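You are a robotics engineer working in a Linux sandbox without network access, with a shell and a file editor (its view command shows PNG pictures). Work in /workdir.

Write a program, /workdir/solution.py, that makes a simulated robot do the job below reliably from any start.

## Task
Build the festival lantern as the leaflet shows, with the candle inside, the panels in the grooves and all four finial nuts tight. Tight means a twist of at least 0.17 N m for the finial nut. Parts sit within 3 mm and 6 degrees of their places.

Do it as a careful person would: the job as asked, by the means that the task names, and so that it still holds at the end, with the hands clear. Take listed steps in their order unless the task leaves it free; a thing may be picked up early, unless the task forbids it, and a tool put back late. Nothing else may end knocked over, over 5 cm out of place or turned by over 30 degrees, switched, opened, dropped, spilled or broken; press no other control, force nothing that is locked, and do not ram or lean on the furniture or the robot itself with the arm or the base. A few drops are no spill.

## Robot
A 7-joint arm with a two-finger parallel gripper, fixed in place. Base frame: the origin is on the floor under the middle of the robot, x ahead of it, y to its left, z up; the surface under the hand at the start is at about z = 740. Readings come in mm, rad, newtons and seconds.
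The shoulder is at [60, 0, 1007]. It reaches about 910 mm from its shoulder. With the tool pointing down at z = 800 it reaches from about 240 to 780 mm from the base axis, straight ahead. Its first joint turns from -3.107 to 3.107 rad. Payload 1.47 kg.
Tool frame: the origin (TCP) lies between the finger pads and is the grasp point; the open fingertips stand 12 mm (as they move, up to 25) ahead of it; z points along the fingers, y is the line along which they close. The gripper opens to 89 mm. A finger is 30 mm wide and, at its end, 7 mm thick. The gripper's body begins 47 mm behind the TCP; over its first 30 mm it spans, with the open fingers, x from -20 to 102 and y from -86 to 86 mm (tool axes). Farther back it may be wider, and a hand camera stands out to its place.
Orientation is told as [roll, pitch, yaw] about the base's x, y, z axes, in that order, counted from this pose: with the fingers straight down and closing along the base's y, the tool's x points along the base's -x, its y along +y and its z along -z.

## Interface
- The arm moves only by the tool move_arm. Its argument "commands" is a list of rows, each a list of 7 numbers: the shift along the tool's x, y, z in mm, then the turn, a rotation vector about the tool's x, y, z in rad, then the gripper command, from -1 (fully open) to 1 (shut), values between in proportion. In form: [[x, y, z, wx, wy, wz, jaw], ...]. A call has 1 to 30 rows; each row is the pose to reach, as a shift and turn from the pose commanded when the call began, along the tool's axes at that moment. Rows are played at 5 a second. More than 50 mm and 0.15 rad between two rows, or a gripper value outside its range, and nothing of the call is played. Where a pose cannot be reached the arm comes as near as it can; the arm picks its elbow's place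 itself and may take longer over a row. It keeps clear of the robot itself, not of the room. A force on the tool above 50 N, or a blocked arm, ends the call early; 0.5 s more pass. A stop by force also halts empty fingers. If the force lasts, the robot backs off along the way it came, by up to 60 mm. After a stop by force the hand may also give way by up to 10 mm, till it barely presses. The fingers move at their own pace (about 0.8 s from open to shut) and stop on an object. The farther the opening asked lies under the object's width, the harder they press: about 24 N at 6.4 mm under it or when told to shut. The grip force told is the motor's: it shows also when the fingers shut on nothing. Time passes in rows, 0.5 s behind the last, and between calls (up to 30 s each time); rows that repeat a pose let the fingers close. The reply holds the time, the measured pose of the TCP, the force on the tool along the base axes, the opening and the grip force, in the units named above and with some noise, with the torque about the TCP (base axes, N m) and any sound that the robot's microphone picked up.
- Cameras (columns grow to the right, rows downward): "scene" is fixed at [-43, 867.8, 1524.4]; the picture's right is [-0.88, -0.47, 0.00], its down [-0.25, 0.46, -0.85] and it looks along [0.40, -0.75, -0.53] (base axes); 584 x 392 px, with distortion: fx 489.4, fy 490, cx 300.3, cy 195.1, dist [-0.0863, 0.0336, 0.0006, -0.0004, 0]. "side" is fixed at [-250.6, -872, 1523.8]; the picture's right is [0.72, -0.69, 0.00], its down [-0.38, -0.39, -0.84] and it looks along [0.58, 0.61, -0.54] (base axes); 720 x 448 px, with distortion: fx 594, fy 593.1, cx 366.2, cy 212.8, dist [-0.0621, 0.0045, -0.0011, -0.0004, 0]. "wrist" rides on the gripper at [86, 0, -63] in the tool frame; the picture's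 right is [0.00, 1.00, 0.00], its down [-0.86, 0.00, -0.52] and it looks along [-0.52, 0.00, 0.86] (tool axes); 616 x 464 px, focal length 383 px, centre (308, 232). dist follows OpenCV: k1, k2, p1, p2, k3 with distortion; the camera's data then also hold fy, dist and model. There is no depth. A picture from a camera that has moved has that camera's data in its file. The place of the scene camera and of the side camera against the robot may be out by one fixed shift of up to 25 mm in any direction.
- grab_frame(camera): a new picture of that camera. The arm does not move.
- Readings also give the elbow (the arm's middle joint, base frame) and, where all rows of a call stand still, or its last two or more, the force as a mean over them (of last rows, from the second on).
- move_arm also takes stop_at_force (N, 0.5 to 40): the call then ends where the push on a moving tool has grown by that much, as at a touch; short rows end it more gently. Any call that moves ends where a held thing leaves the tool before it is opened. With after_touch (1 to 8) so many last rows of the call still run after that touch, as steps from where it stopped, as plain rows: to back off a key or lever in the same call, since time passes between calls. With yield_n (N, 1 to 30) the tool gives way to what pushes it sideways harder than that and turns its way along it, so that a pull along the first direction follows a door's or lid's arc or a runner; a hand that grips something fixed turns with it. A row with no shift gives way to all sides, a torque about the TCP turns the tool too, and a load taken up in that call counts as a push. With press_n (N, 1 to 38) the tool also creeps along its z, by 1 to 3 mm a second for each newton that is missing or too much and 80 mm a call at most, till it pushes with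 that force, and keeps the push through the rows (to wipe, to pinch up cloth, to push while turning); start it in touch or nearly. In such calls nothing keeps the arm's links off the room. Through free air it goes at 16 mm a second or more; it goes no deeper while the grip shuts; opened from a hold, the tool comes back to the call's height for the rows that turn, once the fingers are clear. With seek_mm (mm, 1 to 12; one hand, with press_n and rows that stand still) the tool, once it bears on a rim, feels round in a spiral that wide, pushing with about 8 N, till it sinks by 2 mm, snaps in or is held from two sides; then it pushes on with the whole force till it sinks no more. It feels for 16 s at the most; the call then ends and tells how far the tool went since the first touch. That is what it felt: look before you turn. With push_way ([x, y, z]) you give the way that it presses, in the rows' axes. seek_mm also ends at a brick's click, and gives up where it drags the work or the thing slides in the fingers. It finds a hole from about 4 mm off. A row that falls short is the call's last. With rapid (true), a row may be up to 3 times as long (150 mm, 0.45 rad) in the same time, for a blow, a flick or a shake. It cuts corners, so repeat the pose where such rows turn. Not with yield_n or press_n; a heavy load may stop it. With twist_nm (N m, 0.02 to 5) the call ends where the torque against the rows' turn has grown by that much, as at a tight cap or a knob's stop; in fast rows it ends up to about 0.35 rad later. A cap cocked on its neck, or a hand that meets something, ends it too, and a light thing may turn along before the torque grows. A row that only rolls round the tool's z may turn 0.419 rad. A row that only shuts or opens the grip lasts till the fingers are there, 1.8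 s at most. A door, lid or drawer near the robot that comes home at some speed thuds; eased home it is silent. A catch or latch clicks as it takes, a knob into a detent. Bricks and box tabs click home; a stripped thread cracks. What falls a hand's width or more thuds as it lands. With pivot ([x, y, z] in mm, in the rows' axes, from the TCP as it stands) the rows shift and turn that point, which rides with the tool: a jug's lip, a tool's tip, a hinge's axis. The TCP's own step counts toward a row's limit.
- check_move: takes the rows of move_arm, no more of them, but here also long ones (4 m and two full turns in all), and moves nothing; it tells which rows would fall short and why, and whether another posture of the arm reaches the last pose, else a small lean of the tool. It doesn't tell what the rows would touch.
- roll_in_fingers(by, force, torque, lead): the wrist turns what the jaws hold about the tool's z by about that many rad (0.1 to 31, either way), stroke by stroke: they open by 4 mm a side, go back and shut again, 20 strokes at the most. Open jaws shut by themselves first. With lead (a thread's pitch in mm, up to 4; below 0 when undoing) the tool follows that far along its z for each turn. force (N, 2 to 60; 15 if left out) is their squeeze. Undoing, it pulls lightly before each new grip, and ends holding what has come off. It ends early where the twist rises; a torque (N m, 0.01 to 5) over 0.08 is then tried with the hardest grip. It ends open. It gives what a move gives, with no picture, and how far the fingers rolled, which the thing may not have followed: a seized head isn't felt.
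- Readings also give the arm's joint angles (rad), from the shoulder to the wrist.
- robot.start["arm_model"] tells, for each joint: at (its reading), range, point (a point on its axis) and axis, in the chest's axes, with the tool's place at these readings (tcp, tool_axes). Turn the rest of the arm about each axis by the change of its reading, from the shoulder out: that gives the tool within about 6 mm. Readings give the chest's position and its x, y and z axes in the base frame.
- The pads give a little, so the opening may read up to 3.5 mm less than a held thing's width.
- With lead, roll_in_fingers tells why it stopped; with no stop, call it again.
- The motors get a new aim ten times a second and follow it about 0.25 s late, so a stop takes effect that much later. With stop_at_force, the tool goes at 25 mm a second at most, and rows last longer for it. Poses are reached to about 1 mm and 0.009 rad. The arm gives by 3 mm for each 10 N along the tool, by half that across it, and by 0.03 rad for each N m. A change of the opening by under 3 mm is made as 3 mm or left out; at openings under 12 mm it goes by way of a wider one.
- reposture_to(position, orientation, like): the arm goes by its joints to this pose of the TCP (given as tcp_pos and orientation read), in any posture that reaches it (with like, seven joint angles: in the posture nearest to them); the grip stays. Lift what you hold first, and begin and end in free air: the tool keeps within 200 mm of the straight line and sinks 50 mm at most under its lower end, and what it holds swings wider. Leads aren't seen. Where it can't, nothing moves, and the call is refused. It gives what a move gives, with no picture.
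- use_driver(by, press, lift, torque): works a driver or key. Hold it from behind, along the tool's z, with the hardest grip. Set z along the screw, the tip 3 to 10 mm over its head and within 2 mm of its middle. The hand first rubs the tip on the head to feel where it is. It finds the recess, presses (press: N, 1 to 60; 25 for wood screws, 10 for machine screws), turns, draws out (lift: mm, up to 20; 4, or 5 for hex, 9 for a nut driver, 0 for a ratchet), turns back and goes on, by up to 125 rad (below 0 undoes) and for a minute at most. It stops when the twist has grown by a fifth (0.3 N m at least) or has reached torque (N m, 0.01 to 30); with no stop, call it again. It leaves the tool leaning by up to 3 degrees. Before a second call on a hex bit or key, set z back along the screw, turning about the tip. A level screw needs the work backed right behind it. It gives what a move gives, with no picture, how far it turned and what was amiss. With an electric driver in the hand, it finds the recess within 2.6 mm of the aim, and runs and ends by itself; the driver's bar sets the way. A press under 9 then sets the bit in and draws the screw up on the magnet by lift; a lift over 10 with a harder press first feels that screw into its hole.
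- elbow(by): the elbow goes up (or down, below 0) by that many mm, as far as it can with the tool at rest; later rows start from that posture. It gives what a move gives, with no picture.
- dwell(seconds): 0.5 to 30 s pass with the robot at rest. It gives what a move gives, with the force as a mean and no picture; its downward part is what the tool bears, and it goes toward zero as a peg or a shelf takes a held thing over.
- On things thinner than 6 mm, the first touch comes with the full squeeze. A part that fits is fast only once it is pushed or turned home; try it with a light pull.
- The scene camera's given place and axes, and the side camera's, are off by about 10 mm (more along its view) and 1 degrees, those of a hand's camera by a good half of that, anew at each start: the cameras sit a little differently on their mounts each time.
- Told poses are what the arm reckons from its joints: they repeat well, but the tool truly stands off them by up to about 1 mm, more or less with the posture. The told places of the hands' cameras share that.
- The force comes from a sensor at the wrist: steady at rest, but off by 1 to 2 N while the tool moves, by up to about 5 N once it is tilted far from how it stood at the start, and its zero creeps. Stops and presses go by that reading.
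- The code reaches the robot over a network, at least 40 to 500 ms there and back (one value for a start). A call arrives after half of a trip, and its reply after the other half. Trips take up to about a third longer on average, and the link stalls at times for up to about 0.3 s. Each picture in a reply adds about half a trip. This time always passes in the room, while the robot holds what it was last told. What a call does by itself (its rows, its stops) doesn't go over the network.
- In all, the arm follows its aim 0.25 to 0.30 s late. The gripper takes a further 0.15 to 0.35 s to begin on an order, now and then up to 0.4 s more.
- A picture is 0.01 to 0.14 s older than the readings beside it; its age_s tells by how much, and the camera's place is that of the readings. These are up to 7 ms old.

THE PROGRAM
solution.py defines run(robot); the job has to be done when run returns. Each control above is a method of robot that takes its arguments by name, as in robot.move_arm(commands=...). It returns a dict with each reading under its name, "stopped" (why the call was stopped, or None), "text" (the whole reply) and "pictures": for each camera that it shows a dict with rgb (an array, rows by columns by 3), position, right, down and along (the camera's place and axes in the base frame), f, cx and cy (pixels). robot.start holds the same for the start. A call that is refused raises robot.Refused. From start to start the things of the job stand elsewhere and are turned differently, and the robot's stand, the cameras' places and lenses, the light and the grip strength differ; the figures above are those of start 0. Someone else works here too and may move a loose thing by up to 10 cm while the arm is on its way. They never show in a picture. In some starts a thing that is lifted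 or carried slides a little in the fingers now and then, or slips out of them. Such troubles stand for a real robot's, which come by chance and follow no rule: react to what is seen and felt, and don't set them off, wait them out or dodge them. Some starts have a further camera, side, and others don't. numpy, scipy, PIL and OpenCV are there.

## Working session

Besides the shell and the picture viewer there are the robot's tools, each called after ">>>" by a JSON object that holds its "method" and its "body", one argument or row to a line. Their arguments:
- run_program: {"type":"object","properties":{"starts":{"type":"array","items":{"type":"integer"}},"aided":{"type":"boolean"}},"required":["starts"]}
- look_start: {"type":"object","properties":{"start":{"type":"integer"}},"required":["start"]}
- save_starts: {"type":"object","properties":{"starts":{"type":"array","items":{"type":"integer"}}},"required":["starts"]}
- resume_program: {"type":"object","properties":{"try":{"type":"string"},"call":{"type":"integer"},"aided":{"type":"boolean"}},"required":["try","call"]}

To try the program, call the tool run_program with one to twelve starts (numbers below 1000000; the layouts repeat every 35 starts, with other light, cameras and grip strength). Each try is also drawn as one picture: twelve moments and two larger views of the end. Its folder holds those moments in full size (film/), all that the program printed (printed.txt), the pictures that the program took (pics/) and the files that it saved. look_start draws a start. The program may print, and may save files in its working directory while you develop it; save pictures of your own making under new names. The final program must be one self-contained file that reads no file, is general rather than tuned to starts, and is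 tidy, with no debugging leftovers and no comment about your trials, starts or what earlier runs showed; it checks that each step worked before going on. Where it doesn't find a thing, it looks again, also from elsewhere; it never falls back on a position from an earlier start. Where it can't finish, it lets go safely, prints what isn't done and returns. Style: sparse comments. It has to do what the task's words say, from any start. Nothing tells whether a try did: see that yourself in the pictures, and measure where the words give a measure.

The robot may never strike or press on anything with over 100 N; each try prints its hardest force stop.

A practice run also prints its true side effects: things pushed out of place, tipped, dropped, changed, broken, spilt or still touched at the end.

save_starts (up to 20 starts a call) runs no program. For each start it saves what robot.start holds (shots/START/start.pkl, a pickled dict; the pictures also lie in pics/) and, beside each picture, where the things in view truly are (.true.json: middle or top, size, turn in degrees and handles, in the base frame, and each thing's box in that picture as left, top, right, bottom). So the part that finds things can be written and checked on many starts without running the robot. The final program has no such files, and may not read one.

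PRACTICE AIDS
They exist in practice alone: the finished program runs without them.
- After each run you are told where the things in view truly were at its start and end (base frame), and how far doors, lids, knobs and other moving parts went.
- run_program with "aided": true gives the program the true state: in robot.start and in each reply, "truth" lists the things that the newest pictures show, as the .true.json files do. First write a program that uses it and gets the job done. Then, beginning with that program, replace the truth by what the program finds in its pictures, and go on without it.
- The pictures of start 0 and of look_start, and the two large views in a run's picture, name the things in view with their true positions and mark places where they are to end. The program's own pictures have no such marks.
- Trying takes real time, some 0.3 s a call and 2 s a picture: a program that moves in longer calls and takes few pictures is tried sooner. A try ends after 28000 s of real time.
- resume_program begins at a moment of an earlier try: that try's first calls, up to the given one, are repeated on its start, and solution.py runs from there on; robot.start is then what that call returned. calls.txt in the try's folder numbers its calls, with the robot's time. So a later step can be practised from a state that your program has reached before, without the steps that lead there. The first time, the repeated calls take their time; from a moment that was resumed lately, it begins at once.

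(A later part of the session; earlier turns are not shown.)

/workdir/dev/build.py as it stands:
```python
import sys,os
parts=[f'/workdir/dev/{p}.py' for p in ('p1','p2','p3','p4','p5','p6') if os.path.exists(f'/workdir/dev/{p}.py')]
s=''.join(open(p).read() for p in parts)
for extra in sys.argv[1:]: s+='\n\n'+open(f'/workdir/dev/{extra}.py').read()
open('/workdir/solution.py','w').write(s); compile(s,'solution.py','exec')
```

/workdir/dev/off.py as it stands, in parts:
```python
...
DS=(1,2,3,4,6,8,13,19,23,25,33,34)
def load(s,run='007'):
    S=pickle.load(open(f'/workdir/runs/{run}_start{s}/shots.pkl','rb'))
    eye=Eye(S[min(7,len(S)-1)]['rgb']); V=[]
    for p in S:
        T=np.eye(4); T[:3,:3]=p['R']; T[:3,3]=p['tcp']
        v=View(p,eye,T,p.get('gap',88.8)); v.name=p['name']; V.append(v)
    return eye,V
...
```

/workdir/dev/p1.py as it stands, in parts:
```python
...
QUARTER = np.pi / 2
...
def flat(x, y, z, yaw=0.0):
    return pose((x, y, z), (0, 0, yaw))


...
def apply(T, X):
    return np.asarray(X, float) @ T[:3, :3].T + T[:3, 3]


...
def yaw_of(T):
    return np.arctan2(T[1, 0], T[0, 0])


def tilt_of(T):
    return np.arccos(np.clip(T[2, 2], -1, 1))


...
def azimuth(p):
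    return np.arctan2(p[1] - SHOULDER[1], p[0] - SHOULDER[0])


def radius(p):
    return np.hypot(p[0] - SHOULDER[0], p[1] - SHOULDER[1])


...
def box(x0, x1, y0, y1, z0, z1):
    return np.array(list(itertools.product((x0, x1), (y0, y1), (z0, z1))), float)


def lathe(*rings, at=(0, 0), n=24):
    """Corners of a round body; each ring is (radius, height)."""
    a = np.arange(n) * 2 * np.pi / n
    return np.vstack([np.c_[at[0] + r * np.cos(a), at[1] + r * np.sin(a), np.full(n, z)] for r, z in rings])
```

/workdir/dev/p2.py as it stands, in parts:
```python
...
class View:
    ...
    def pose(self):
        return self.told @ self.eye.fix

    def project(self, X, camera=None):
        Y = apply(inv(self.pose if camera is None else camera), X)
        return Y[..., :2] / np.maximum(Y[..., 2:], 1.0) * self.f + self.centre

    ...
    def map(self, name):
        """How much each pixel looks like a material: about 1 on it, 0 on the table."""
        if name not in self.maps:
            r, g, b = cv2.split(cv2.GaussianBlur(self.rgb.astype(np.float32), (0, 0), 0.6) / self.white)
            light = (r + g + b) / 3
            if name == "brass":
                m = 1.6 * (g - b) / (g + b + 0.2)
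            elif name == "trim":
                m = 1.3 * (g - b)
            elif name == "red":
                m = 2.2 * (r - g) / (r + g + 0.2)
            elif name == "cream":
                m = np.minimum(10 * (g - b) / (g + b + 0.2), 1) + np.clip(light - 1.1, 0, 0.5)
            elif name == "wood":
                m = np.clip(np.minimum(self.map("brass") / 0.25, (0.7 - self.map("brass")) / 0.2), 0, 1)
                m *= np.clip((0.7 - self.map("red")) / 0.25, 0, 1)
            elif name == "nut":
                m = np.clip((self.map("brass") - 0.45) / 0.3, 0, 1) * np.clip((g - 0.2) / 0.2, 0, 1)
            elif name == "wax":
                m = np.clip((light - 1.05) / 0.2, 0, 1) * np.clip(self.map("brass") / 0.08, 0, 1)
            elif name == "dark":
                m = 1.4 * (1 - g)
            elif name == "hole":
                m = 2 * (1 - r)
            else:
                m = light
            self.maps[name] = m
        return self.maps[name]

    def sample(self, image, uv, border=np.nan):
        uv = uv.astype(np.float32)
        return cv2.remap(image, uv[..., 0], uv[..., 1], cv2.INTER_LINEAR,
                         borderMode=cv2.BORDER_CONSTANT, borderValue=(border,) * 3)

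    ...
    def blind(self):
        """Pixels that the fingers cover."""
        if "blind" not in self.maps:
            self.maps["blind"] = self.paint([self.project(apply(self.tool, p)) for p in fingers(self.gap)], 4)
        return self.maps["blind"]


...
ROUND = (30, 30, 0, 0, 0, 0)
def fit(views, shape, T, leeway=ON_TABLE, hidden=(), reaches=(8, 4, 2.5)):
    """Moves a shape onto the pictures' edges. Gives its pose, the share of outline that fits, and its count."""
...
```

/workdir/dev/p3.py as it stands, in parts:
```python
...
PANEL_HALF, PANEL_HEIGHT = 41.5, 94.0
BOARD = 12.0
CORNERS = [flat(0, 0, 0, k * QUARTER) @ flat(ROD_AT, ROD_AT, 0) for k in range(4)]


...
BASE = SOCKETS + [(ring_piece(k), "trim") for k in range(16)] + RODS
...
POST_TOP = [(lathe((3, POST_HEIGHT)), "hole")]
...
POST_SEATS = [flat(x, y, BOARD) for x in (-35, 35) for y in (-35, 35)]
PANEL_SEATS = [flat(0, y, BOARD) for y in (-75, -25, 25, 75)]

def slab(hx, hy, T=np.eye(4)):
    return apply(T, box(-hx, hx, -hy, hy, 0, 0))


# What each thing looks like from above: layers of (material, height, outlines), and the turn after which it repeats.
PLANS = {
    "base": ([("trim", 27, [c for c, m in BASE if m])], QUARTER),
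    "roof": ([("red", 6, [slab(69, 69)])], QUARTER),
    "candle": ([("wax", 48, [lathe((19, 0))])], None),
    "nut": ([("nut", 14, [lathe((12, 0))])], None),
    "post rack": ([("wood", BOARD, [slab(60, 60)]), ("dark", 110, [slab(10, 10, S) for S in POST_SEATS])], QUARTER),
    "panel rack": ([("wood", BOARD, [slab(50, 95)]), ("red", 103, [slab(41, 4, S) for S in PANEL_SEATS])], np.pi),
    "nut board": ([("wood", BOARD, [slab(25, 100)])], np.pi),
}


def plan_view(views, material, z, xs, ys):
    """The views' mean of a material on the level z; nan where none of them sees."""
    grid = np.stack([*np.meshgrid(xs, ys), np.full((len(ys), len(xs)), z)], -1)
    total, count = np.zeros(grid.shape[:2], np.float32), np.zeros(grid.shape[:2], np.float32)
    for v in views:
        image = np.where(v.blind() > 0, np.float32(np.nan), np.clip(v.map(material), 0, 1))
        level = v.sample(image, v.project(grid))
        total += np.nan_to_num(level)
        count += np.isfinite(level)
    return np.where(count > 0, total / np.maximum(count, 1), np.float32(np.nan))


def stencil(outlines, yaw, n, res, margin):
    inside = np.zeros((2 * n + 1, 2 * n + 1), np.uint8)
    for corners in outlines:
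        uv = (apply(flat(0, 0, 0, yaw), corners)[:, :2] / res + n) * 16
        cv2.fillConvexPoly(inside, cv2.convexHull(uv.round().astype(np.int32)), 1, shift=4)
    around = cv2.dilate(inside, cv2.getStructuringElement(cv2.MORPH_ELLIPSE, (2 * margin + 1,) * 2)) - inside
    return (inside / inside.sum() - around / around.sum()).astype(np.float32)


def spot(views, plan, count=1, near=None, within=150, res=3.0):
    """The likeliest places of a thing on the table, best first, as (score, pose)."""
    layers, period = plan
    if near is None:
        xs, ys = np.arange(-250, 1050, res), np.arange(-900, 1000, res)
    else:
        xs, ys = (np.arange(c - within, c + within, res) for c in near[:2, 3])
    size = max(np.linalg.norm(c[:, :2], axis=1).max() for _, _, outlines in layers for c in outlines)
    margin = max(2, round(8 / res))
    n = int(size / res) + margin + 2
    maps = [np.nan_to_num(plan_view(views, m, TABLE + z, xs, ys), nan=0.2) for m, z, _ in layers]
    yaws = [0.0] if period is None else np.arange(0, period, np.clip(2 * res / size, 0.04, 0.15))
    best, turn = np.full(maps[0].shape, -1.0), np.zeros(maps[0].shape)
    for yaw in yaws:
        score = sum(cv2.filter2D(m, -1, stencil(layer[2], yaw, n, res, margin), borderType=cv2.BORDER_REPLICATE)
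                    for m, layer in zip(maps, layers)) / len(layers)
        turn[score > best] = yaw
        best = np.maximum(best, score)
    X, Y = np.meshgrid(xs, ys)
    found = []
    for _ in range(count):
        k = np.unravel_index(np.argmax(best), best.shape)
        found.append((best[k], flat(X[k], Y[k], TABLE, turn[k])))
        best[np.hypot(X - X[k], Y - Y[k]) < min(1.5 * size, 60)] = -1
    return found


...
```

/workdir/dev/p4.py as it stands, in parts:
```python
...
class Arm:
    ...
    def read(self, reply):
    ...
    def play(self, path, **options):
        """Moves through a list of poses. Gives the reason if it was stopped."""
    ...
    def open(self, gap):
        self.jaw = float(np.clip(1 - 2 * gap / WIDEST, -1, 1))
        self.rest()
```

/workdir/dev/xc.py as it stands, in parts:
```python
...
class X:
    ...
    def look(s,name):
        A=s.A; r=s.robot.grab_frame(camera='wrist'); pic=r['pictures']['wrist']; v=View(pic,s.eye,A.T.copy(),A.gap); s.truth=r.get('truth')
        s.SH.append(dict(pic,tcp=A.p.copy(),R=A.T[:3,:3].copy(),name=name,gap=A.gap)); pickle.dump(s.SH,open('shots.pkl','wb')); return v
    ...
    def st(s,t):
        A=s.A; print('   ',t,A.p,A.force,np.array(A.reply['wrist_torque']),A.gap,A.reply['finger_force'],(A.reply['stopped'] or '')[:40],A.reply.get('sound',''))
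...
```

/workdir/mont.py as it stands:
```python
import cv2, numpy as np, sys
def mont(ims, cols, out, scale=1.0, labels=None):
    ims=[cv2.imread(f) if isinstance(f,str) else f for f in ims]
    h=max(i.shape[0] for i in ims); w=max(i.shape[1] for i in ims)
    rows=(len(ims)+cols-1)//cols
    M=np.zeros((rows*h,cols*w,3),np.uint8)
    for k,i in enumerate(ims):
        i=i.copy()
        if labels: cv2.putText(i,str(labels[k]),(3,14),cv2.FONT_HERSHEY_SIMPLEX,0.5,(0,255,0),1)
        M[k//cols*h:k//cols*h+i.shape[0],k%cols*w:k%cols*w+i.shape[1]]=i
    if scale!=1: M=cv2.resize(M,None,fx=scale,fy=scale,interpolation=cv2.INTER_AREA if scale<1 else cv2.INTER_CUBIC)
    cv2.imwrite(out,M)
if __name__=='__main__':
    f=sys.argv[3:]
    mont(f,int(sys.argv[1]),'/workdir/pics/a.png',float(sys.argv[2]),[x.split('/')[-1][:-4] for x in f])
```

```bash
cd /workdir && ls runs | tail -2; grep -v -e '^chest' -e '^elbow' -e '^joint' runs/012*/printed.txt | cut -c1-400
```

```text
011_start0
012_start0
    roll [ 595.4 -181.8  900.1] [ 0.  -0.3 -0.1] [ 0.04 -0.01  0.01] 35.6 0.0  
time_s: 548.2
tcp_pos: [595.4, -181.8, 900.1]
orientation: [0.009, 0.007, 0.403]
wrist_force: [0.0, -0.3, -0.1]
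mean force: [-0.01, -0.08, -0.09]
wrist_torque: [0.04, -0.01, 0.01]
finger_gap: 35.6
finger_force: 0.0
fingers rolled: 12.601
strokes: 5
[([532.0, -158.0, 810.0], -65.0), ([596.0, -182.0, 884.0], -46.0), ([302.0, -323.0, 752.0], 16.0), ([323.0, -380.0, 752.0], 130.0), ([334.0, -259.0, 752.0], 106.0)] ['stopped', 'text', 'time_s', 'tcp_pos', 'orientation', 'wrist_force', 'mean force', 'wrist_torque', 'finger_gap', 'finger_force', 'joint angles', 'elbow', 'chest position', 'chest axes', 'fingers rolled', 'strokes', 'truth', 'pictures
    roll [ 596.  -182.   898.6] [ 0.5 -0.3 -0.2] [ 0.04  0.07 -0.01] 35.6 0.2  
time_s: 598.2
tcp_pos: [596.0, -182.0, 898.6]
orientation: [0.014, 0.0, 0.388]
wrist_force: [0.5, -0.3, -0.2]
mean force: [0.53, -0.37, -0.28]
wrist_torque: [0.04, 0.07, -0.01]
finger_gap: 35.6
finger_force: 0.2
fingers rolled: 12.601
strokes: 5
[([532.0, -158.0, 810.0], -65.0), ([596.0, -182.0, 882.0], -50.0), ([302.0, -323.0, 752.0], 16.0), ([323.0, -380.0, 752.0], 130.0), ([334.0, -259.0, 752.0], 106.0)] ['stopped', 'text', 'time_s', 'tcp_pos', 'orientation', 'wrist_force', 'mean force', 'wrist_torque', 'finger_gap', 'finger_force', 'joint angles', 'elbow', 'chest position', 'chest axes', 'fingers rolled', 'strokes', 'truth', 'pictures
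    roll [ 596.  -181.9  896.3] [ 0.3 -0.3 -0.2] [0.05 0.04 0.  ] 35.6 0.0 the twist at the wrist rose to the torqu 
time_s: 656.1
tcp_pos: [596.0, -181.9, 896.3]
orientation: [0.005, -0.017, 1.417]
wrist_force: [0.3, -0.3, -0.2]
mean force: [0.25, -0.38, -0.16]
wrist_torque: [0.05, 0.04, 0.0]
finger_gap: 35.6
finger_force: 0.0
fingers rolled: 11.833
strokes: 6
stopped: the twist at the wrist rose to the torque asked for
[([532.0, -159.0, 810.0], -65.0), ([596.0, -182.0, 880.0], -52.0), ([302.0, -323.0, 752.0], 16.0), ([323.0, -380.0, 752.0], 130.0), ([334.0, -259.0, 752.0], 106.0)] ['stopped', 'text', 'time_s', 'tcp_pos', 'orientation', 'wrist_force', 'mean force', 'wrist_torque', 'finger_gap', 'finger_force', 'joint angles', 'elbow', 'chest position', 'chest axes', 'fingers rolled', 'strokes', 'truth', 'pictures
```

```bash
cd /workdir
cat > dev/x5.py <<'EOF'
def run(robot):
    x=X(robot); A,eye,look,go,st,tr=x.A,x.eye,x.look,x.go,x.st,x.tr
    def tell(t):
        look(t); print('  ',t,[(q['centre'],q['yaw']) for q in x.truth if q['name']=='lantern base' or (q['name']=='finial nut' and q['centre'][2]>800)],A.reply['wrist_torque'],round(np.degrees(yaw_of(A.T)),1),A.reply['stopped'],A.reply.get('sound'))
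    for i in range(3):
        r=robot.roll_in_fingers(by=31,force=15,torque=0.22,lead=0.8); A.read(r); A.aim=A.T; st('roll'); print(r['fingers rolled'],r['strokes']); tell('rolled')
        if r['stopped']: break
    for tq in (0.15,0.18,0.22,0.26,0.3,0.36,0.45):
        A.open(10); tell('grip')
        A.play([A.aim@flat(0,0,0,0.02*k) for k in range(1,21)],twist_nm=tq); tell(f'twist {tq}')
        A.open(34); tell('open')
EOF
python3 dev/build.py xc x5
```

```text
(no output)
```

>>> {"method": "resume_program", "body": {
  "try": "011_start0",
  "call": 261,
  "aided": true
}}

```text
start 0: the program ran to its end; ended at 717 s after 48 calls; force stops 0; side effects: none; picture: runs/013_start0/film.png
truly, at the start (base frame, mm): lantern base middle [532.0, -158.0, 810.0], turned -65.0 degrees; electric candle middle [382.0, -17.0, 774.0], turned -77.0 degrees; lantern roof middle [608.0, 44.0, 767.0], turned 6.0 degrees; grooved post middle [402.0, 249.0, 802.0], turned -53.0 degrees; grooved post middle [444.0, 193.0, 802.0], turned 37.0 degrees; grooved post middle [346.0, 207.0, 802.0], turned 127.0 degrees; grooved post middle [388.0, 151.0, 802.0], turned -143.0 degrees; lantern panel middle [416.0, -360.0, 799.0], turned -92.0 degrees; lantern panel middle [466.0, -362.0, 799.0], turned -92.0 degrees; lantern panel middle [516.0, -363.0, 799.0], turned -92.0 degrees; lantern panel middle [566.0, -365.0, 799.0], turned -92.0 degrees; finial nut middle [381.0, -240.0, 752.0], turned -67.0 degrees; finial nut middle [302.0, -323.0, 752.0], turned 16.0 degrees; finial nut middle [323.0, -380.0, 752.0], turned 130.0 degrees; finial nut middle [334.0, -259.0, 752.0], turned 106.0 degrees; panel holder middle [492.0, -363.0, 753.0], turned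 -92.0 degrees
truly, at the end (base frame, mm): lantern base middle [532.0, -158.0, 810.0], turned -65.0 degrees; lantern roof middle [533.0, -159.0, 889.0], turned 25.0 degrees; grooved post middle [597.0, -182.0, 812.0], turned 115.0 degrees; grooved post middle [556.0, -95.0, 812.0], turned -155.0 degrees; grooved post middle [469.0, -135.0, 812.0], turned -66.0 degrees; grooved post middle [509.0, -222.0, 812.0], turned 25.0 degrees; lantern panel middle [512.0, -116.0, 814.0], turned 25.0 degrees; lantern panel middle [489.0, -179.0, 814.0], turned -65.0 degrees; lantern panel middle [554.0, -202.0, 814.0], turned 25.0 degrees; finial nut middle [596.0, -182.0, 880.0], turned -56.0 degrees; finial nut middle [302.0, -323.0, 752.0], turned 16.0 degrees; finial nut middle [323.0, -380.0, 752.0], turned 130.0 degrees; finial nut middle [334.0, -259.0, 752.0], turned 106.0 degrees; leaflet middle [818.0, -157.0, 873.0], turned -94.0 degrees; panel holder middle [491.0, -362.0, 753.0], turned -92.0 degrees; finial holder middle [480.0, -460.0, 750.0], turned -90.0 degrees
the amount asked; the commanded pose is now the measured one None
   open [([532.0, -158.0, 810.0], -65.0), ([596.0, -182.0, 880.0], -54.0)] [0.04, 0.04, 0.0] -100.5 None None
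   grip [([532.0, -158.0, 810.0], -65.0), ([596.0, -182.0, 880.0], -54.0)] [0.09, 0.07, 0.01] -100.5 None None
   twist 0.18 [([532.0, -158.0, 810.0], -65.0), ([596.0, -182.0, 880.0], -54.0)] [0.02, 0.0, -0.11] -100.9 stopped in row 3: the torque grew by the amount asked; the commanded pose is now the measured one None
   open [([532.0, -158.0, 810.0], -65.0), ([596.0, -182.0, 880.0], -54.0)] [0.03, 0.0, 0.0] -100.8 None None
   grip [([532.0, -158.0, 810.0], -65.0), ([596.0, -182.0, 880.0], -54.0)] [-0.04, -0.09, 0.01] -100.7 None None
   twist 0.22 [([532.0, -158.0, 810.0], -65.0), ([596.0, -182.0, 880.0], -54.0)] [0.01, 0.03, -0.09] -101.1 stopped in row 2: the torque grew by the amount asked; the commanded pose is now the measured one None
   open [([532.0, -158.0, 810.0], -65.0), ([596.0, -182.0, 880.0], -54.0)] [0.02, 0.06, -0.01] -101.0 None None
   grip [([532.0, -158.0, 810.0], -65.0), ([596.0, -182.0, 880.0], -54.0)] [-0.04, -0.06, 0.01] -100.9 None None
   twist 0.26 [([532.0, -158.0, 810.0], -65.0), ([596.0, -182.0, 880.0], -54.0)] [0.06, 0.14, -0.05] -101.8 stopped in row 3: the torque grew by the amount asked; the commanded pose is now the measured one None
   open [([532.0, -158.0, 810.0], -65.0), ([596.0, -182.0, 880.0], -54.0)] [0.03, 0.06, 0.0] -101.7 None None
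   grip [([532.0, -158.0, 810.0], -65.0), ([596.0, -182.0, 880.0], -54.0)] [-0.05, -0.1, 0.01] -101.6 None None
   twist 0.3 [([532.0, -158.0, 810.0], -65.0), ([596.0, -182.0, 880.0], -54.0)] [0.03, 0.07, 0.05] -124.4 None None
   open [([532.0, -158.0, 810.0], -65.0), ([596.0, -182.0, 880.0], -54.0)] [0.03, 0.08, -0.01] -124.5 None None
   grip [([532.0, -158.0, 810.0], -65.0), ([596.0, -182.0, 880.0], -54.0)] [0.0, -0.07, -0.06] -124.6 None None
   twist 0.36 [([532.0, -158.0, 810.0], -65.0), ([596.0, -182.0, 880.0], -55.0)] [-0.09, -0.04, 0.1] -147.0 None None
   open [([532.0, -158.0, 810.0], -65.0), ([596.0, -182.0, 880.0], -55.0)] [0.02, 0.03, -0.01] -147.6 None None
   grip [([532.0, -158.0, 810.0], -65.0), ([596.0, -182.0, 880.0], -55.0)] [-0.03, 0.02, 0.07] -147.6 None None
   twist 0.45 [([532.0, -158.0, 810.0], -65.0), ([596.0, -182.0, 880.0], -56.0)] [-0.1, 0.02, 0.23] -169.9 None None
   open [([532.0, -158.0, 810.0], -65.0), ([596.0, -182.0, 880.0], -56.0)] [-0.02, 0.07, -0.01] -170.6 None None
```

```bash
cd /workdir && cat runs/013*/printed.txt | cut -c1-260
```

```text
    roll [ 595.6 -181.5  899.1] [ 0.2 -0.2 -0.3] [0.03 0.03 0.  ] 35.6 0.0  
19.373 7
   rolled [([532.0, -158.0, 810.0], -65.0), ([596.0, -182.0, 883.0], -77.0)] [0.03, 0.03, 0.0] 174.9 None None
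    roll [ 595.6 -181.6  897.4] [ 0.4 -0.2 -0.3] [0.03 0.06 0.  ] 35.6 0.2  
15.708 6
   rolled [([532.0, -158.0, 810.0], -65.0), ([596.0, -182.0, 880.0], 101.0)] [0.03, 0.06, 0.0] 174.7 None None
    roll [ 595.7 -181.9  897.2] [ 0.4 -0.4 -0.4] [ 0.05  0.05 -0.01] 35.6 0.1 the twist at the wrist rose to the torqu 
2.304 3
   rolled [([532.0, -158.0, 810.0], -65.0), ([596.0, -182.0, 880.0], -54.0)] [0.05, 0.05, -0.01] -100.4 the twist at the wrist rose to the torque asked for None
   grip [([532.0, -158.0, 810.0], -65.0), ([596.0, -182.0, 880.0], -54.0)] [-0.02, -0.06, 0.03] -100.4 None None
   twist 0.15 [([532.0, -158.0, 810.0], -65.0), ([596.0, -182.0, 880.0], -54.0)] [0.02, 0.08, -0.11] -100.9 stopped in row 2: the torque grew by the amount asked; the commanded pose is now the measured one None
   open [([532.0, -158.0, 810.0], -65.0), ([596.0, -182.0, 880.0], -54.0)] [0.04, 0.04, 0.0] -100.5 None None
   grip [([532.0, -158.0, 810.0], -65.0), ([596.0, -182.0, 880.0], -54.0)] [0.09, 0.07, 0.01] -100.5 None None
   twist 0.18 [([532.0, -158.0, 810.0], -65.0), ([596.0, -182.0, 880.0], -54.0)] [0.02, 0.0, -0.11] -100.9 stopped in row 3: the torque grew by the amount asked; the commanded pose is now the measured one None
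   open [([532.0, -158.0, 810.0], -65.0), ([596.0, -182.0, 880.0], -54.0)] [0.03, 0.0, 0.0] -100.8 None None
   grip [([532.0, -158.0, 810.0], -65.0), ([596.0, -182.0, 880.0], -54.0)] [-0.04, -0.09, 0.01] -100.7 None None
   twist 0.22 [([532.0, -158.0, 810.0], -65.0), ([596.0, -182.0, 880.0], -54.0)] [0.01, 0.03, -0.09] -101.1 stopped in row 2: the torque grew by the amount asked; the commanded pose is now the measured one None
   open [([532.0, -158.0, 810.0], -65.0), ([596.0, -182.0, 880.0], -54.0)] [0.02, 0.06, -0.01] -101.0 None None
   grip [([532.0, -158.0, 810.0], -65.0), ([596.0, -182.0, 880.0], -54.0)] [-0.04, -0.06, 0.01] -100.9 None None
   twist 0.26 [([532.0, -158.0, 810.0], -65.0), ([596.0, -182.0, 880.0], -54.0)] [0.06, 0.14, -0.05] -101.8 stopped in row 3: the torque grew by the amount asked; the commanded pose is now the measured one None
   open [([532.0, -158.0, 810.0], -65.0), ([596.0, -182.0, 880.0], -54.0)] [0.03, 0.06, 0.0] -101.7 None None
   grip [([532.0, -158.0, 810.0], -65.0), ([596.0, -182.0, 880.0], -54.0)] [-0.05, -0.1, 0.01] -101.6 None None
   twist 0.3 [([532.0, -158.0, 810.0], -65.0), ([596.0, -182.0, 880.0], -54.0)] [0.03, 0.07, 0.05] -124.4 None None
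   open [([532.0, -158.0, 810.0], -65.0), ([596.0, -182.0, 880.0], -54.0)] [0.03, 0.08, -0.01] -124.5 None None
   grip [([532.0, -158.0, 810.0], -65.0), ([596.0, -182.0, 880.0], -54.0)] [0.0, -0.07, -0.06] -124.6 None None
   twist 0.36 [([532.0, -158.0, 810.0], -65.0), ([596.0, -182.0, 880.0], -55.0)] [-0.09, -0.04, 0.1] -147.0 None None
   open [([532.0, -158.0, 810.0], -65.0), ([596.0, -182.0, 880.0], -55.0)] [0.02, 0.03, -0.01] -147.6 None None
   grip [([532.0, -158.0, 810.0], -65.0), ([596.0, -182.0, 880.0], -55.0)] [-0.03, 0.02, 0.07] -147.6 None None
   twist 0.45 [([532.0, -158.0, 810.0], -65.0), ([596.0, -182.0, 880.0], -56.0)] [-0.1, 0.02, 0.23] -169.9 None None
   open [([532.0, -158.0, 810.0], -65.0), ([596.0, -182.0, 880.0], -56.0)] [-0.02, 0.07, -0.01] -170.6 None None
```

```bash
cd /workdir
python3 - <<'EOF'
exec(open('dev/off.py').read())
import glob
ALL={}
for s in range(35):
    th={}
    for f in glob.glob(f'shots/{s}/pics/*.true.json')+(glob.glob(f'shots/{s+35}/pics/*.true.json')):
        for t in json.load(open(f))['things']: th[(t['name'],round(t['centre'][0]/8),round(t['centre'][1]/8))]=t
    ALL[s]=list(th.values())
    L=[t for t in ALL[s] if t['name']=='leaflet']
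    b=[t for t in ALL[s] if t['name']=='lantern base'][0]
    print(s,[(t['centre'],t['yaw'],t['size'],round(radius(t['centre'])),round(np.degrees(azimuth(t['centre'])))) for t in L[:1]],'base',b['centre'][:2],sorted({t['name'] for t in ALL[s]}-{'leaflet','lantern base','electric candle','lantern roof','grooved post','lantern panel','finial nut'}))
pickle.dump(ALL,open('dev/all.pkl','wb'))
EOF
```

```text
0 [] base [532.0, -158.0] ['panel holder', 'post holder']
1 [] base [611.0, 446.0] ['post holder']
2 [] base [438.0, 445.0] ['panel holder']
3 [] base [419.0, -97.0] ['post holder']
4 [] base [404.0, 454.0] ['panel holder']
5 [] base [454.0, 382.0] ['post holder']
6 [] base [381.0, 290.0] ['post holder']
7 [] base [448.0, 401.0] ['post holder']
8 [] base [375.0, -34.0] ['panel holder']
9 [] base [550.0, 464.0] ['post holder']
10 [] base [445.0, 329.0] ['panel holder']
11 [] base [514.0, 444.0] ['finial holder']
12 [] base [358.0, 347.0] ['panel holder']
13 [] base [437.0, 280.0] ['finial holder']
14 [] base [484.0, 375.0] ['post holder']
15 [] base [467.0, 316.0] ['panel holder']
16 [] base [272.0, 389.0] ['post holder']
17 [] base [561.0, 18.0] ['post holder']
18 [] base [390.0, 427.0] ['post holder']
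19 [] base [439.0, 392.0] ['panel holder']
20 [] base [465.0, 428.0] ['panel holder']
21 [] base [400.0, 372.0] ['panel holder']
22 [] base [454.0, 345.0] []
23 [] base [501.0, 443.0] ['panel holder']
24 [] base [592.0, -172.0] ['panel holder']
25 [] base [380.0, 433.0] ['finial holder']
26 [] base [482.0, -88.0] ['post holder']
27 [] base [356.0, 377.0] ['panel holder']
28 [] base [418.0, 416.0] ['panel holder']
29 [] base [325.0, 330.0] ['post holder']
30 [] base [386.0, 309.0] ['post holder']
31 [] base [627.0, 421.0] ['panel holder']
32 [] base [487.0, 320.0] ['panel holder']
33 [] base [404.0, 315.0] ['panel holder']
34 [] base [504.0, 457.0] ['post holder']
```

```bash
cd /workdir && python3 - <<'EOF'
exec(open('dev/off.py').read())
ims=[]
for s in DS:
    eye,V=load(s); V=[v for v in V if v.name=='survey']
    xs,ys=np.arange(0,1150,5.),np.arange(-700,1000,5.)
    grid=np.stack([*np.meshgrid(xs,ys),np.full((len(ys),len(xs)),745.)],-1)
    tot=np.zeros(grid.shape,np.float32);cnt=np.zeros(grid.shape,np.float32)
    for v in V:
        im=v.rgb.astype(np.float32)/v.white*150; im[v.blind()>0]=np.nan
        l=v.sample(im,v.project(grid)); tot+=np.nan_to_num(l); cnt+=np.isfinite(l)
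    im=np.clip(tot/np.maximum(cnt,1),0,255).astype(np.uint8)[:,:,::-1]
    ims.append(np.ascontiguousarray(im.transpose(1,0,2)[::-1,::-1]))
mont(ims,4,'pics/a.png',1.3,[str(s) for s in DS])
EOF
```

```text
(no output)
```

View /workdir/pics/a.png

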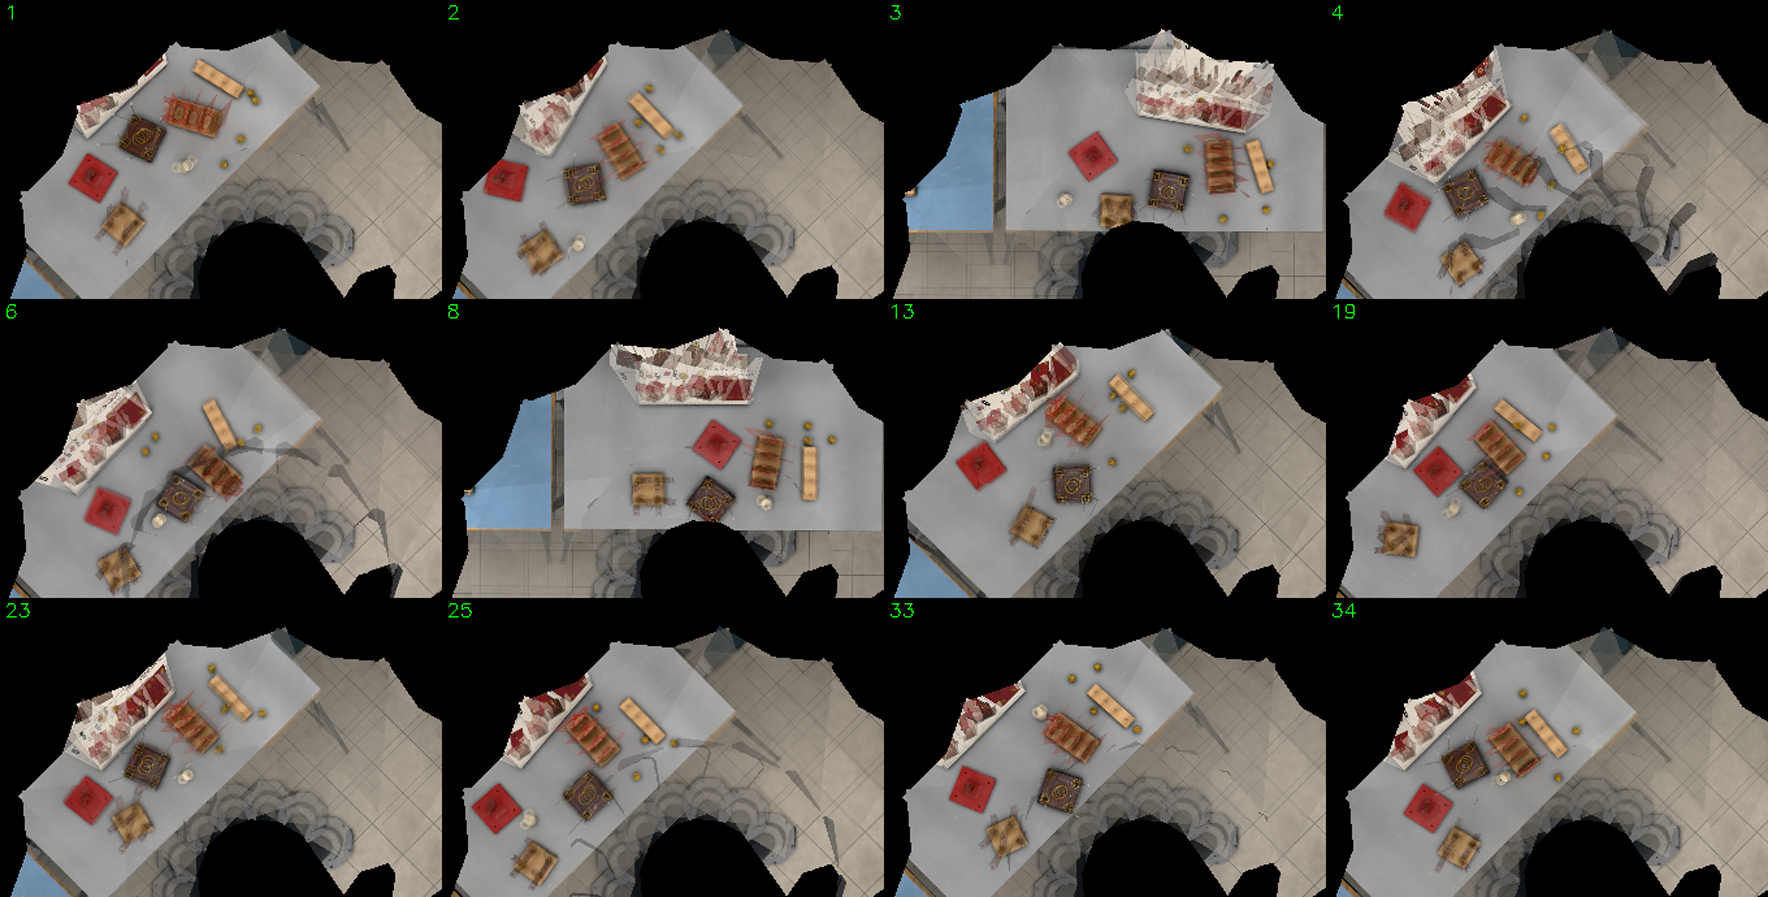

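```bash
cd /workdir && python3 - <<'EOF'
s=open('dev/p3.py').read()
a=s.index('def slab(');b=s.index('def plan_view(')
s=s[:a]+'''def slab(hx, hy, T=np.eye(4)):
    return apply(T, box(-hx, hx, -hy, hy, 0, 0))


def leaflet_level(z):
    """The leaflet's white side margins at a height, and the strips beyond them."""
    y = z * LEAFLET_SLOPE
    return ("paper", z, [slab(5, 12, flat(x, y, 0)) for x in (-204, 204)], [slab(8, 12, flat(x, y, 0)) for x in (-222, 222)])


# What each thing looks like from above, and the turn after which it repeats. A layer is a material,
# its height, its outlines and, unless that is all around them, the outlines that are free of it.
PLANS = {
    "base": ([("trim", 27, [c for c, m in BASE if m])], QUARTER),
    "roof": ([("red", 6, [slab(69, 69)])], QUARTER),
    "candle": ([("wax", 48, [lathe((19, 0))])], None),
    "nut": ([("nut", 14, [lathe((12, 0))])], None),
    "post rack": ([("wood", BOARD, [slab(60, 60)]), ("dark", 110, [slab(10, 10, S) for S in POST_SEATS])], QUARTER),
    "panel rack": ([("wood", BOARD, [slab(50, 95)]), ("red", 103, [slab(41, 4, S) for S in PANEL_SEATS])], np.pi),
    "nut board": ([("wood", BOARD, [slab(25, 100)])], np.pi),
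    "leaflet": ([("paper", 8, [slab(210, 5, flat(0, 9, 0))], [slab(210, 8, flat(0, -10, 0))]),
                 ("print", 50, [slab(205, 18, flat(0, 50 * LEAFLET_SLOPE, 0))], [slab(20, 25, flat(x, 30, 0)) for x in (-235, 235)]),
                 leaflet_level(25)], 2 * np.pi),
}


'''+s[b:]
s=s.replace('BOARD = 12.0\n','BOARD = 12.0\nLEAFLET_SLOPE = 0.577\n')
a=s.index('def stencil(');b=s.index('def spot(')
s=s[:a]+'''def stencil(layer, yaw, n, res, margin):
    def draw(outlines):
        mask = np.zeros((2 * n + 1, 2 * n + 1), np.uint8)
        for corners in outlines:
            uv = (apply(flat(0, 0, 0, yaw), corners)[:, :2] / res + n) * 16
            cv2.fillConvexPoly(mask, cv2.convexHull(uv.round().astype(np.int32)), 1, shift=4)
        return mask

    inside = draw(layer[2])
    disc = cv2.getStructuringElement(cv2.MORPH_ELLIPSE, (2 * margin + 1,) * 2)
    around = draw(layer[3]) if len(layer) > 3 else cv2.dilate(inside, disc) - inside
    return (inside / inside.sum() - around / around.sum()).astype(np.float32)


'''+s[b:]
s=s.replace("for _, _, outlines in layers for c in outlines)","for layer in layers for outlines in layer[2:] for c in outlines)")
s=s.replace("TABLE + z, xs, ys), nan=0.2) for m, z, _ in layers]","TABLE + z, xs, ys), nan=0.2) for m, z, *_ in layers]")
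s=s.replace("stencil(layer[2], yaw, n, res, margin)","stencil(layer, yaw, n, res, margin)")
open('dev/p3.py','w').write(s)
s=open('dev/p2.py').read()
s=s.replace('''            elif name == "dark":''','''            elif name == "paper":
                m = np.clip((light - 1.02) / 0.12, 0, 1) * np.clip((0.3 - self.map("brass")) / 0.1, 0, 1)
            elif name == "print":
                m = np.maximum(self.map("paper"), 2 * self.map("red"))
            elif name == "dark":''')
open('dev/p2.py','w').write(s)
EOF
python3 - <<'EOF'
exec(open('dev/off.py').read())
import time
CAL=pickle.load(open('dev/cal.pkl','rb'))
ims=[]
for s in DS:
    eye,V=load(s); eye.fix=CAL[s][0]; V=[v for v in V if v.name=='survey']
    t=time.time(); r=spot(V,PLANS['leaflet'],count=1,res=4.0); T=r[0][1]
    print(s,round(r[0][0],2),T[:2,3],round(np.degrees(yaw_of(T))),round(time.time()-t,1))
    v=min(V,key=lambda v:abs(azimuth(v.pose[:3,3])-azimuth(T[:3,3])))
    im=v.rgb[:,:,::-1].copy()
    uv=v.project(apply(T,[[-210,150*.577,150],[-210,0,3],[210,0,3],[210,150*.577,150]]))
    cv2.polylines(im,[uv.astype(np.int32)],False,(0,255,0),1); ims.append(im[:260])
mont(ims,3,'pics/a.png',0.9,[str(s) for s in DS])
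EOF
```

```text
1 0.66 [754. 504.] -46 2.7
2 0.69 [722. 472.] -30 2.5
3 0.72 [ 670. -184.] -101 2.5
4 0.76 [586. 428.] -44 2.5
6 0.84 [546. 544.] -44 2.5
8 0.81 [738.  32.] -90 2.4
13 0.78 [730. 412.] -51 2.4
19 0.81 [658. 556.] -41 2.4
23 0.8 [634. 476.] -44 2.3
25 0.75 [642. 552.] -41 2.6
33 0.74 [634. 592.] -46 2.8
34 0.84 [630. 540.] -46 2.7
```

View /workdir/pics/a.png

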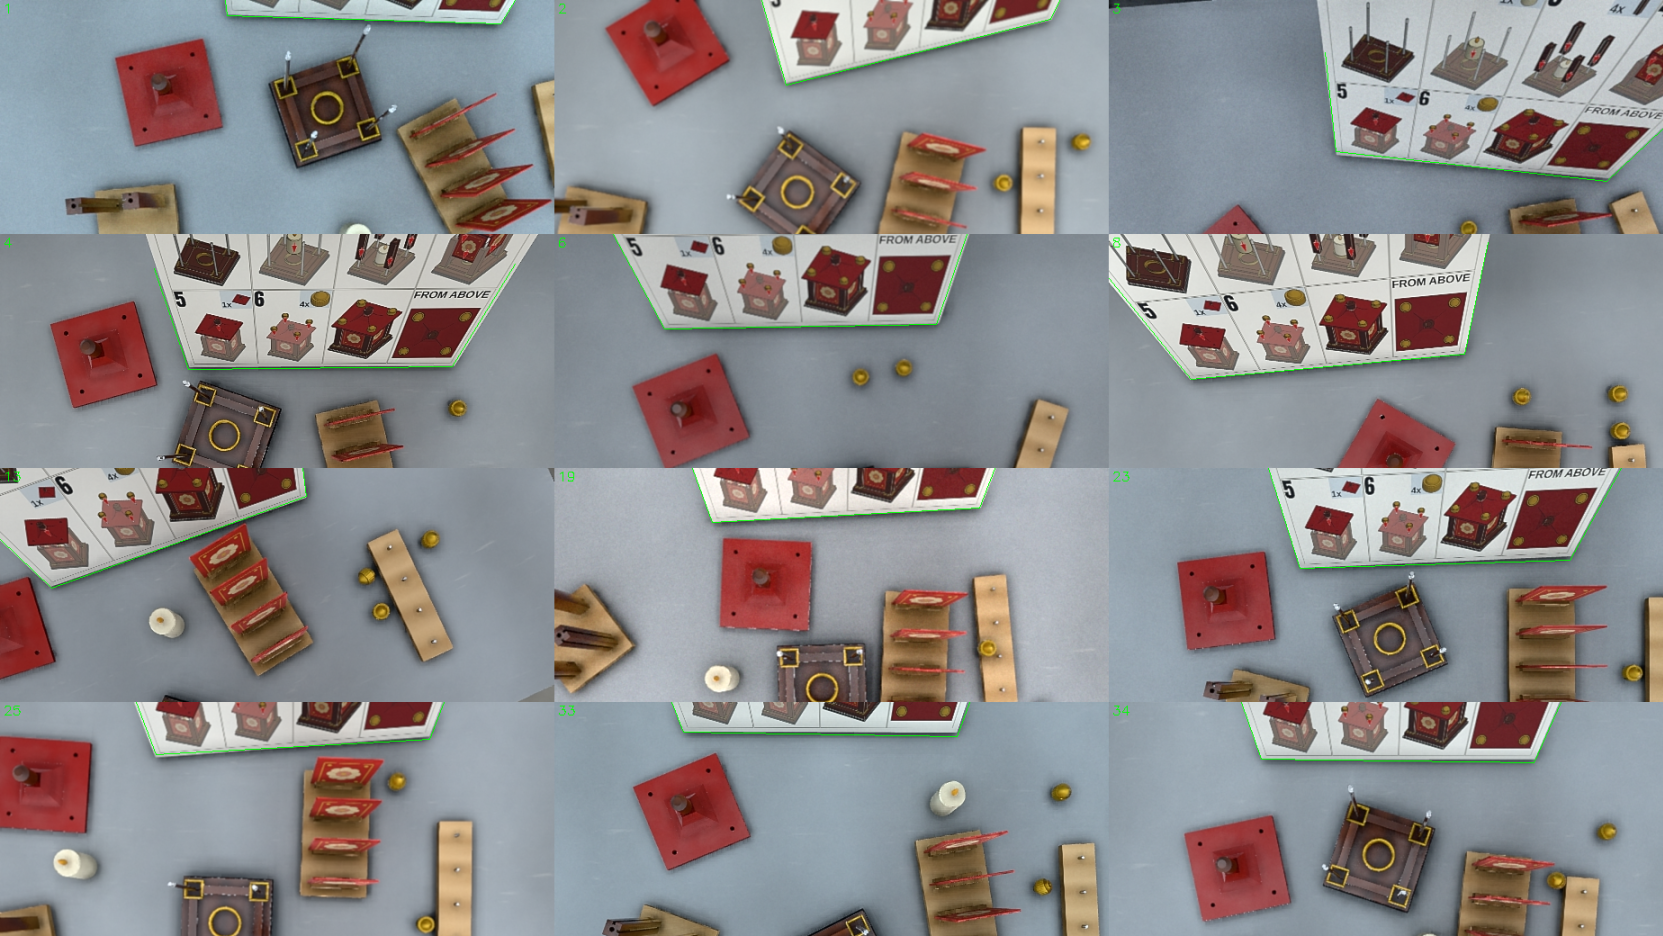

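```bash
cd /workdir && python3 - <<'EOF'
exec(open('dev/off.py').read())
CAL=pickle.load(open('dev/cal.pkl','rb')); ALL=pickle.load(open('dev/all.pkl','rb'))
def tru(s,name): return [flat(x['centre'][0],x['centre'][1],x['foot_top_z'][0],np.radians(x['yaw'])) for x in ALL[s%35] if x['name']==name]
ims=[];L=[]
for s in DS:
    eye,V=load(s); eye.fix=CAL[s][0]; W=[v for v in V if v.name=='post']
    for v in W:
        print(s,v.tool[:3,3],round(np.degrees(yaw_of(v.tool))),round(np.degrees(np.pi-tilt_of(v.tool))),end=' | ')
        for P in tru(s,'grooved post')[:4]:
            Q,q,n=fit([v],POST_TOP,P,ROUND,reaches=(6,4,2.5)); print((Q-P)[:2,3],round(q,1),end=' ')
            g=np.arange(-14,14,.25); X=np.stack([*np.meshgrid(g,g),np.full((len(g),)*2,100.)],-1)
            im=v.sample(v.rgb,v.project(apply(Q,X)),0)[:,:,::-1]
            ims.append(np.clip(255*(im/255.)**0.7,0,255).astype(np.uint8)); L.append(str(s))
        print()
mont(ims,16,'pics/a.png',1,L)
EOF
```

```text
1 [286.9 521.5 934. ] 21 0 | [0.25 0.49] 1.0 [-0.29  0.52] 0.9 [0.26 0.09] 1.0 [-0.33  0.13] 1.0 
1 [284.2 521.5 934.2] 112 0 | [0.06 0.23] 1.0 [-0.64  0.29] 1.0 [ 0.1  -0.12] 1.0 [-0.59  0.01] 1.0 
2 [182.1 610.8 933.7] 33 0 | [ 0.22 -0.11] 1.0 [0.73 0.34] 1.0 [0.63 0.39] 1.0 [ 0.18 -0.12] 0.9 
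2 [178.8 611.7 934. ] 125 0 | [-0.22  0.53] 1.0 [0.43 0.88] 1.0 [0.29 1.06] 1.0 [-0.12  0.36] 0.9 
3 [342.7 105.2 935.1] -25 0 | [0.13 0.29] 1.0 [0.   0.32] 1.0 [0.18 0.49] 1.0 [ 0.15 -0.48] 1.0 
3 [340.6 106.8 934.6] 66 0 | [0.23 0.57] 1.0 [0.04 0.93] 1.0 [0.43 0.65] 1.0 [ 0.3  -0.08] 1.0 
4 [142.8 469.1 934.6] 35 0 | [0.19 0.2 ] 0.9 [0.28 1.03] 0.9 [-0.08  1.02] 1.0 [0.08 0.85] 1.0 
4 [139.2 469.4 934.6] 126 0 | [-0.5   0.17] 1.0 [-0.44  1.06] 0.9 [-0.67  1.08] 1.0 [-0.56  1.09] 1.0 
6 [118.  524.8 934.3] 38 0 | [-0.14  0.27] 1.0 [-0.49  0.14] 1.0 [-0.46  0.64] 0.9 [0.31 0.49] 1.0 
6 [115.6 524.6 934.4] 130 0 | [-0.6   0.62] 1.0 [-0.98  0.37] 1.0 [-0.86  0.95] 1.0 [-0.21  0.65] 1.0 
8 [416.1 208.1 934.9] -15 0 | [ 0.41 -0.55] 0.9 [-0.12 -0.33] 1.0 [ 0.63 -0.  ] 1.0 [0.11 0.2 ] 1.0 
8 [414.8 210.1 934.8] 76 0 | [-0.07  0.03] 1.0 [-0.58  0.34] 1.0 [0.31 0.54] 1.0 [-0.23  0.83] 1.0 
13 [274.2 439.7 934.1] 18 0 | [0.62 0.51] 0.9 [0.43 0.28] 1.0 [0.29 0.69] 1.0 [0.12 0.39] 1.0 
13 [272.6 440.2 934.7] 110 0 | [-0.21  0.33] 1.0 [-0.35  0.05] 0.9 [-0.44  0.61] 1.0 [-0.65  0.33] 1.0 
19 [222.8 696.  933. ] 31 11 | [ 1.48 -0.3 ] 1.0 [ 1.74 -0.27] 1.0 [1.55 0.4 ] 1.0 [ 0.85 -0.58] 1.0 
19 [221.3 696.2 933. ] 123 11 | [ 1.19 -0.05] 1.0 [ 1.52 -0.02] 1.0 [1.27 0.67] 1.0 [ 0.58 -0.38] 1.0 
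23 [280.8 501.4 933.2] 21 0 | [ 0.24 -0.17] 1.0 [ 0.58 -0.27] 1.0 [ 1.02 -0.53] 0.9 [0.46 0.38] 1.0 
23 [278.2 503.3 934.3] 113 0 | [-0.65  0.2 ] 1.0 [-0.24  0.05] 1.0 [ 0.33 -0.08] 0.9 [-0.38  0.7 ] 1.0 
25 [123.5 629.8 934.3] 38 0 | [ 0.75 -0.41] 1.0 [0.25 0.25] 1.0 [1.5  0.11] 0.9 [0.88 0.79] 1.0 
25 [120.3 629.8 934.4] 130 0 | [ 0.25 -0.44] 1.0 [0.01 0.2 ] 1.0 [0.95 0.02] 1.0 [0.6  0.58] 1.0 
33 [231.8 519.  933.7] 26 0 | [ 0.26 -0.06] 0.9 [-0.18 -0.34] 0.9 [-0.07  0.36] 1.0 [0.56 0.09] 1.0 
33 [229.3 520.1 934. ] 118 0 | [-0.06  0.13] 1.0 [-0.51 -0.09] 1.0 [-0.22  0.58] 0.9 [0.28 0.35] 1.0 
34 [188.7 484.  934.2] 29 0 | [-0.6   0.56] 1.0 [-0.23 -0.14] 1.0 [-0.43  0.13] 1.0 [0.02 0.44] 1.0 
34 [186.  484.9 935.1] 121 0 | [-0.94  0.48] 1.0 [-0.63 -0.25] 1.0 [-0.64  0.14] 0.9 [-0.36  0.46] 1.0 
```

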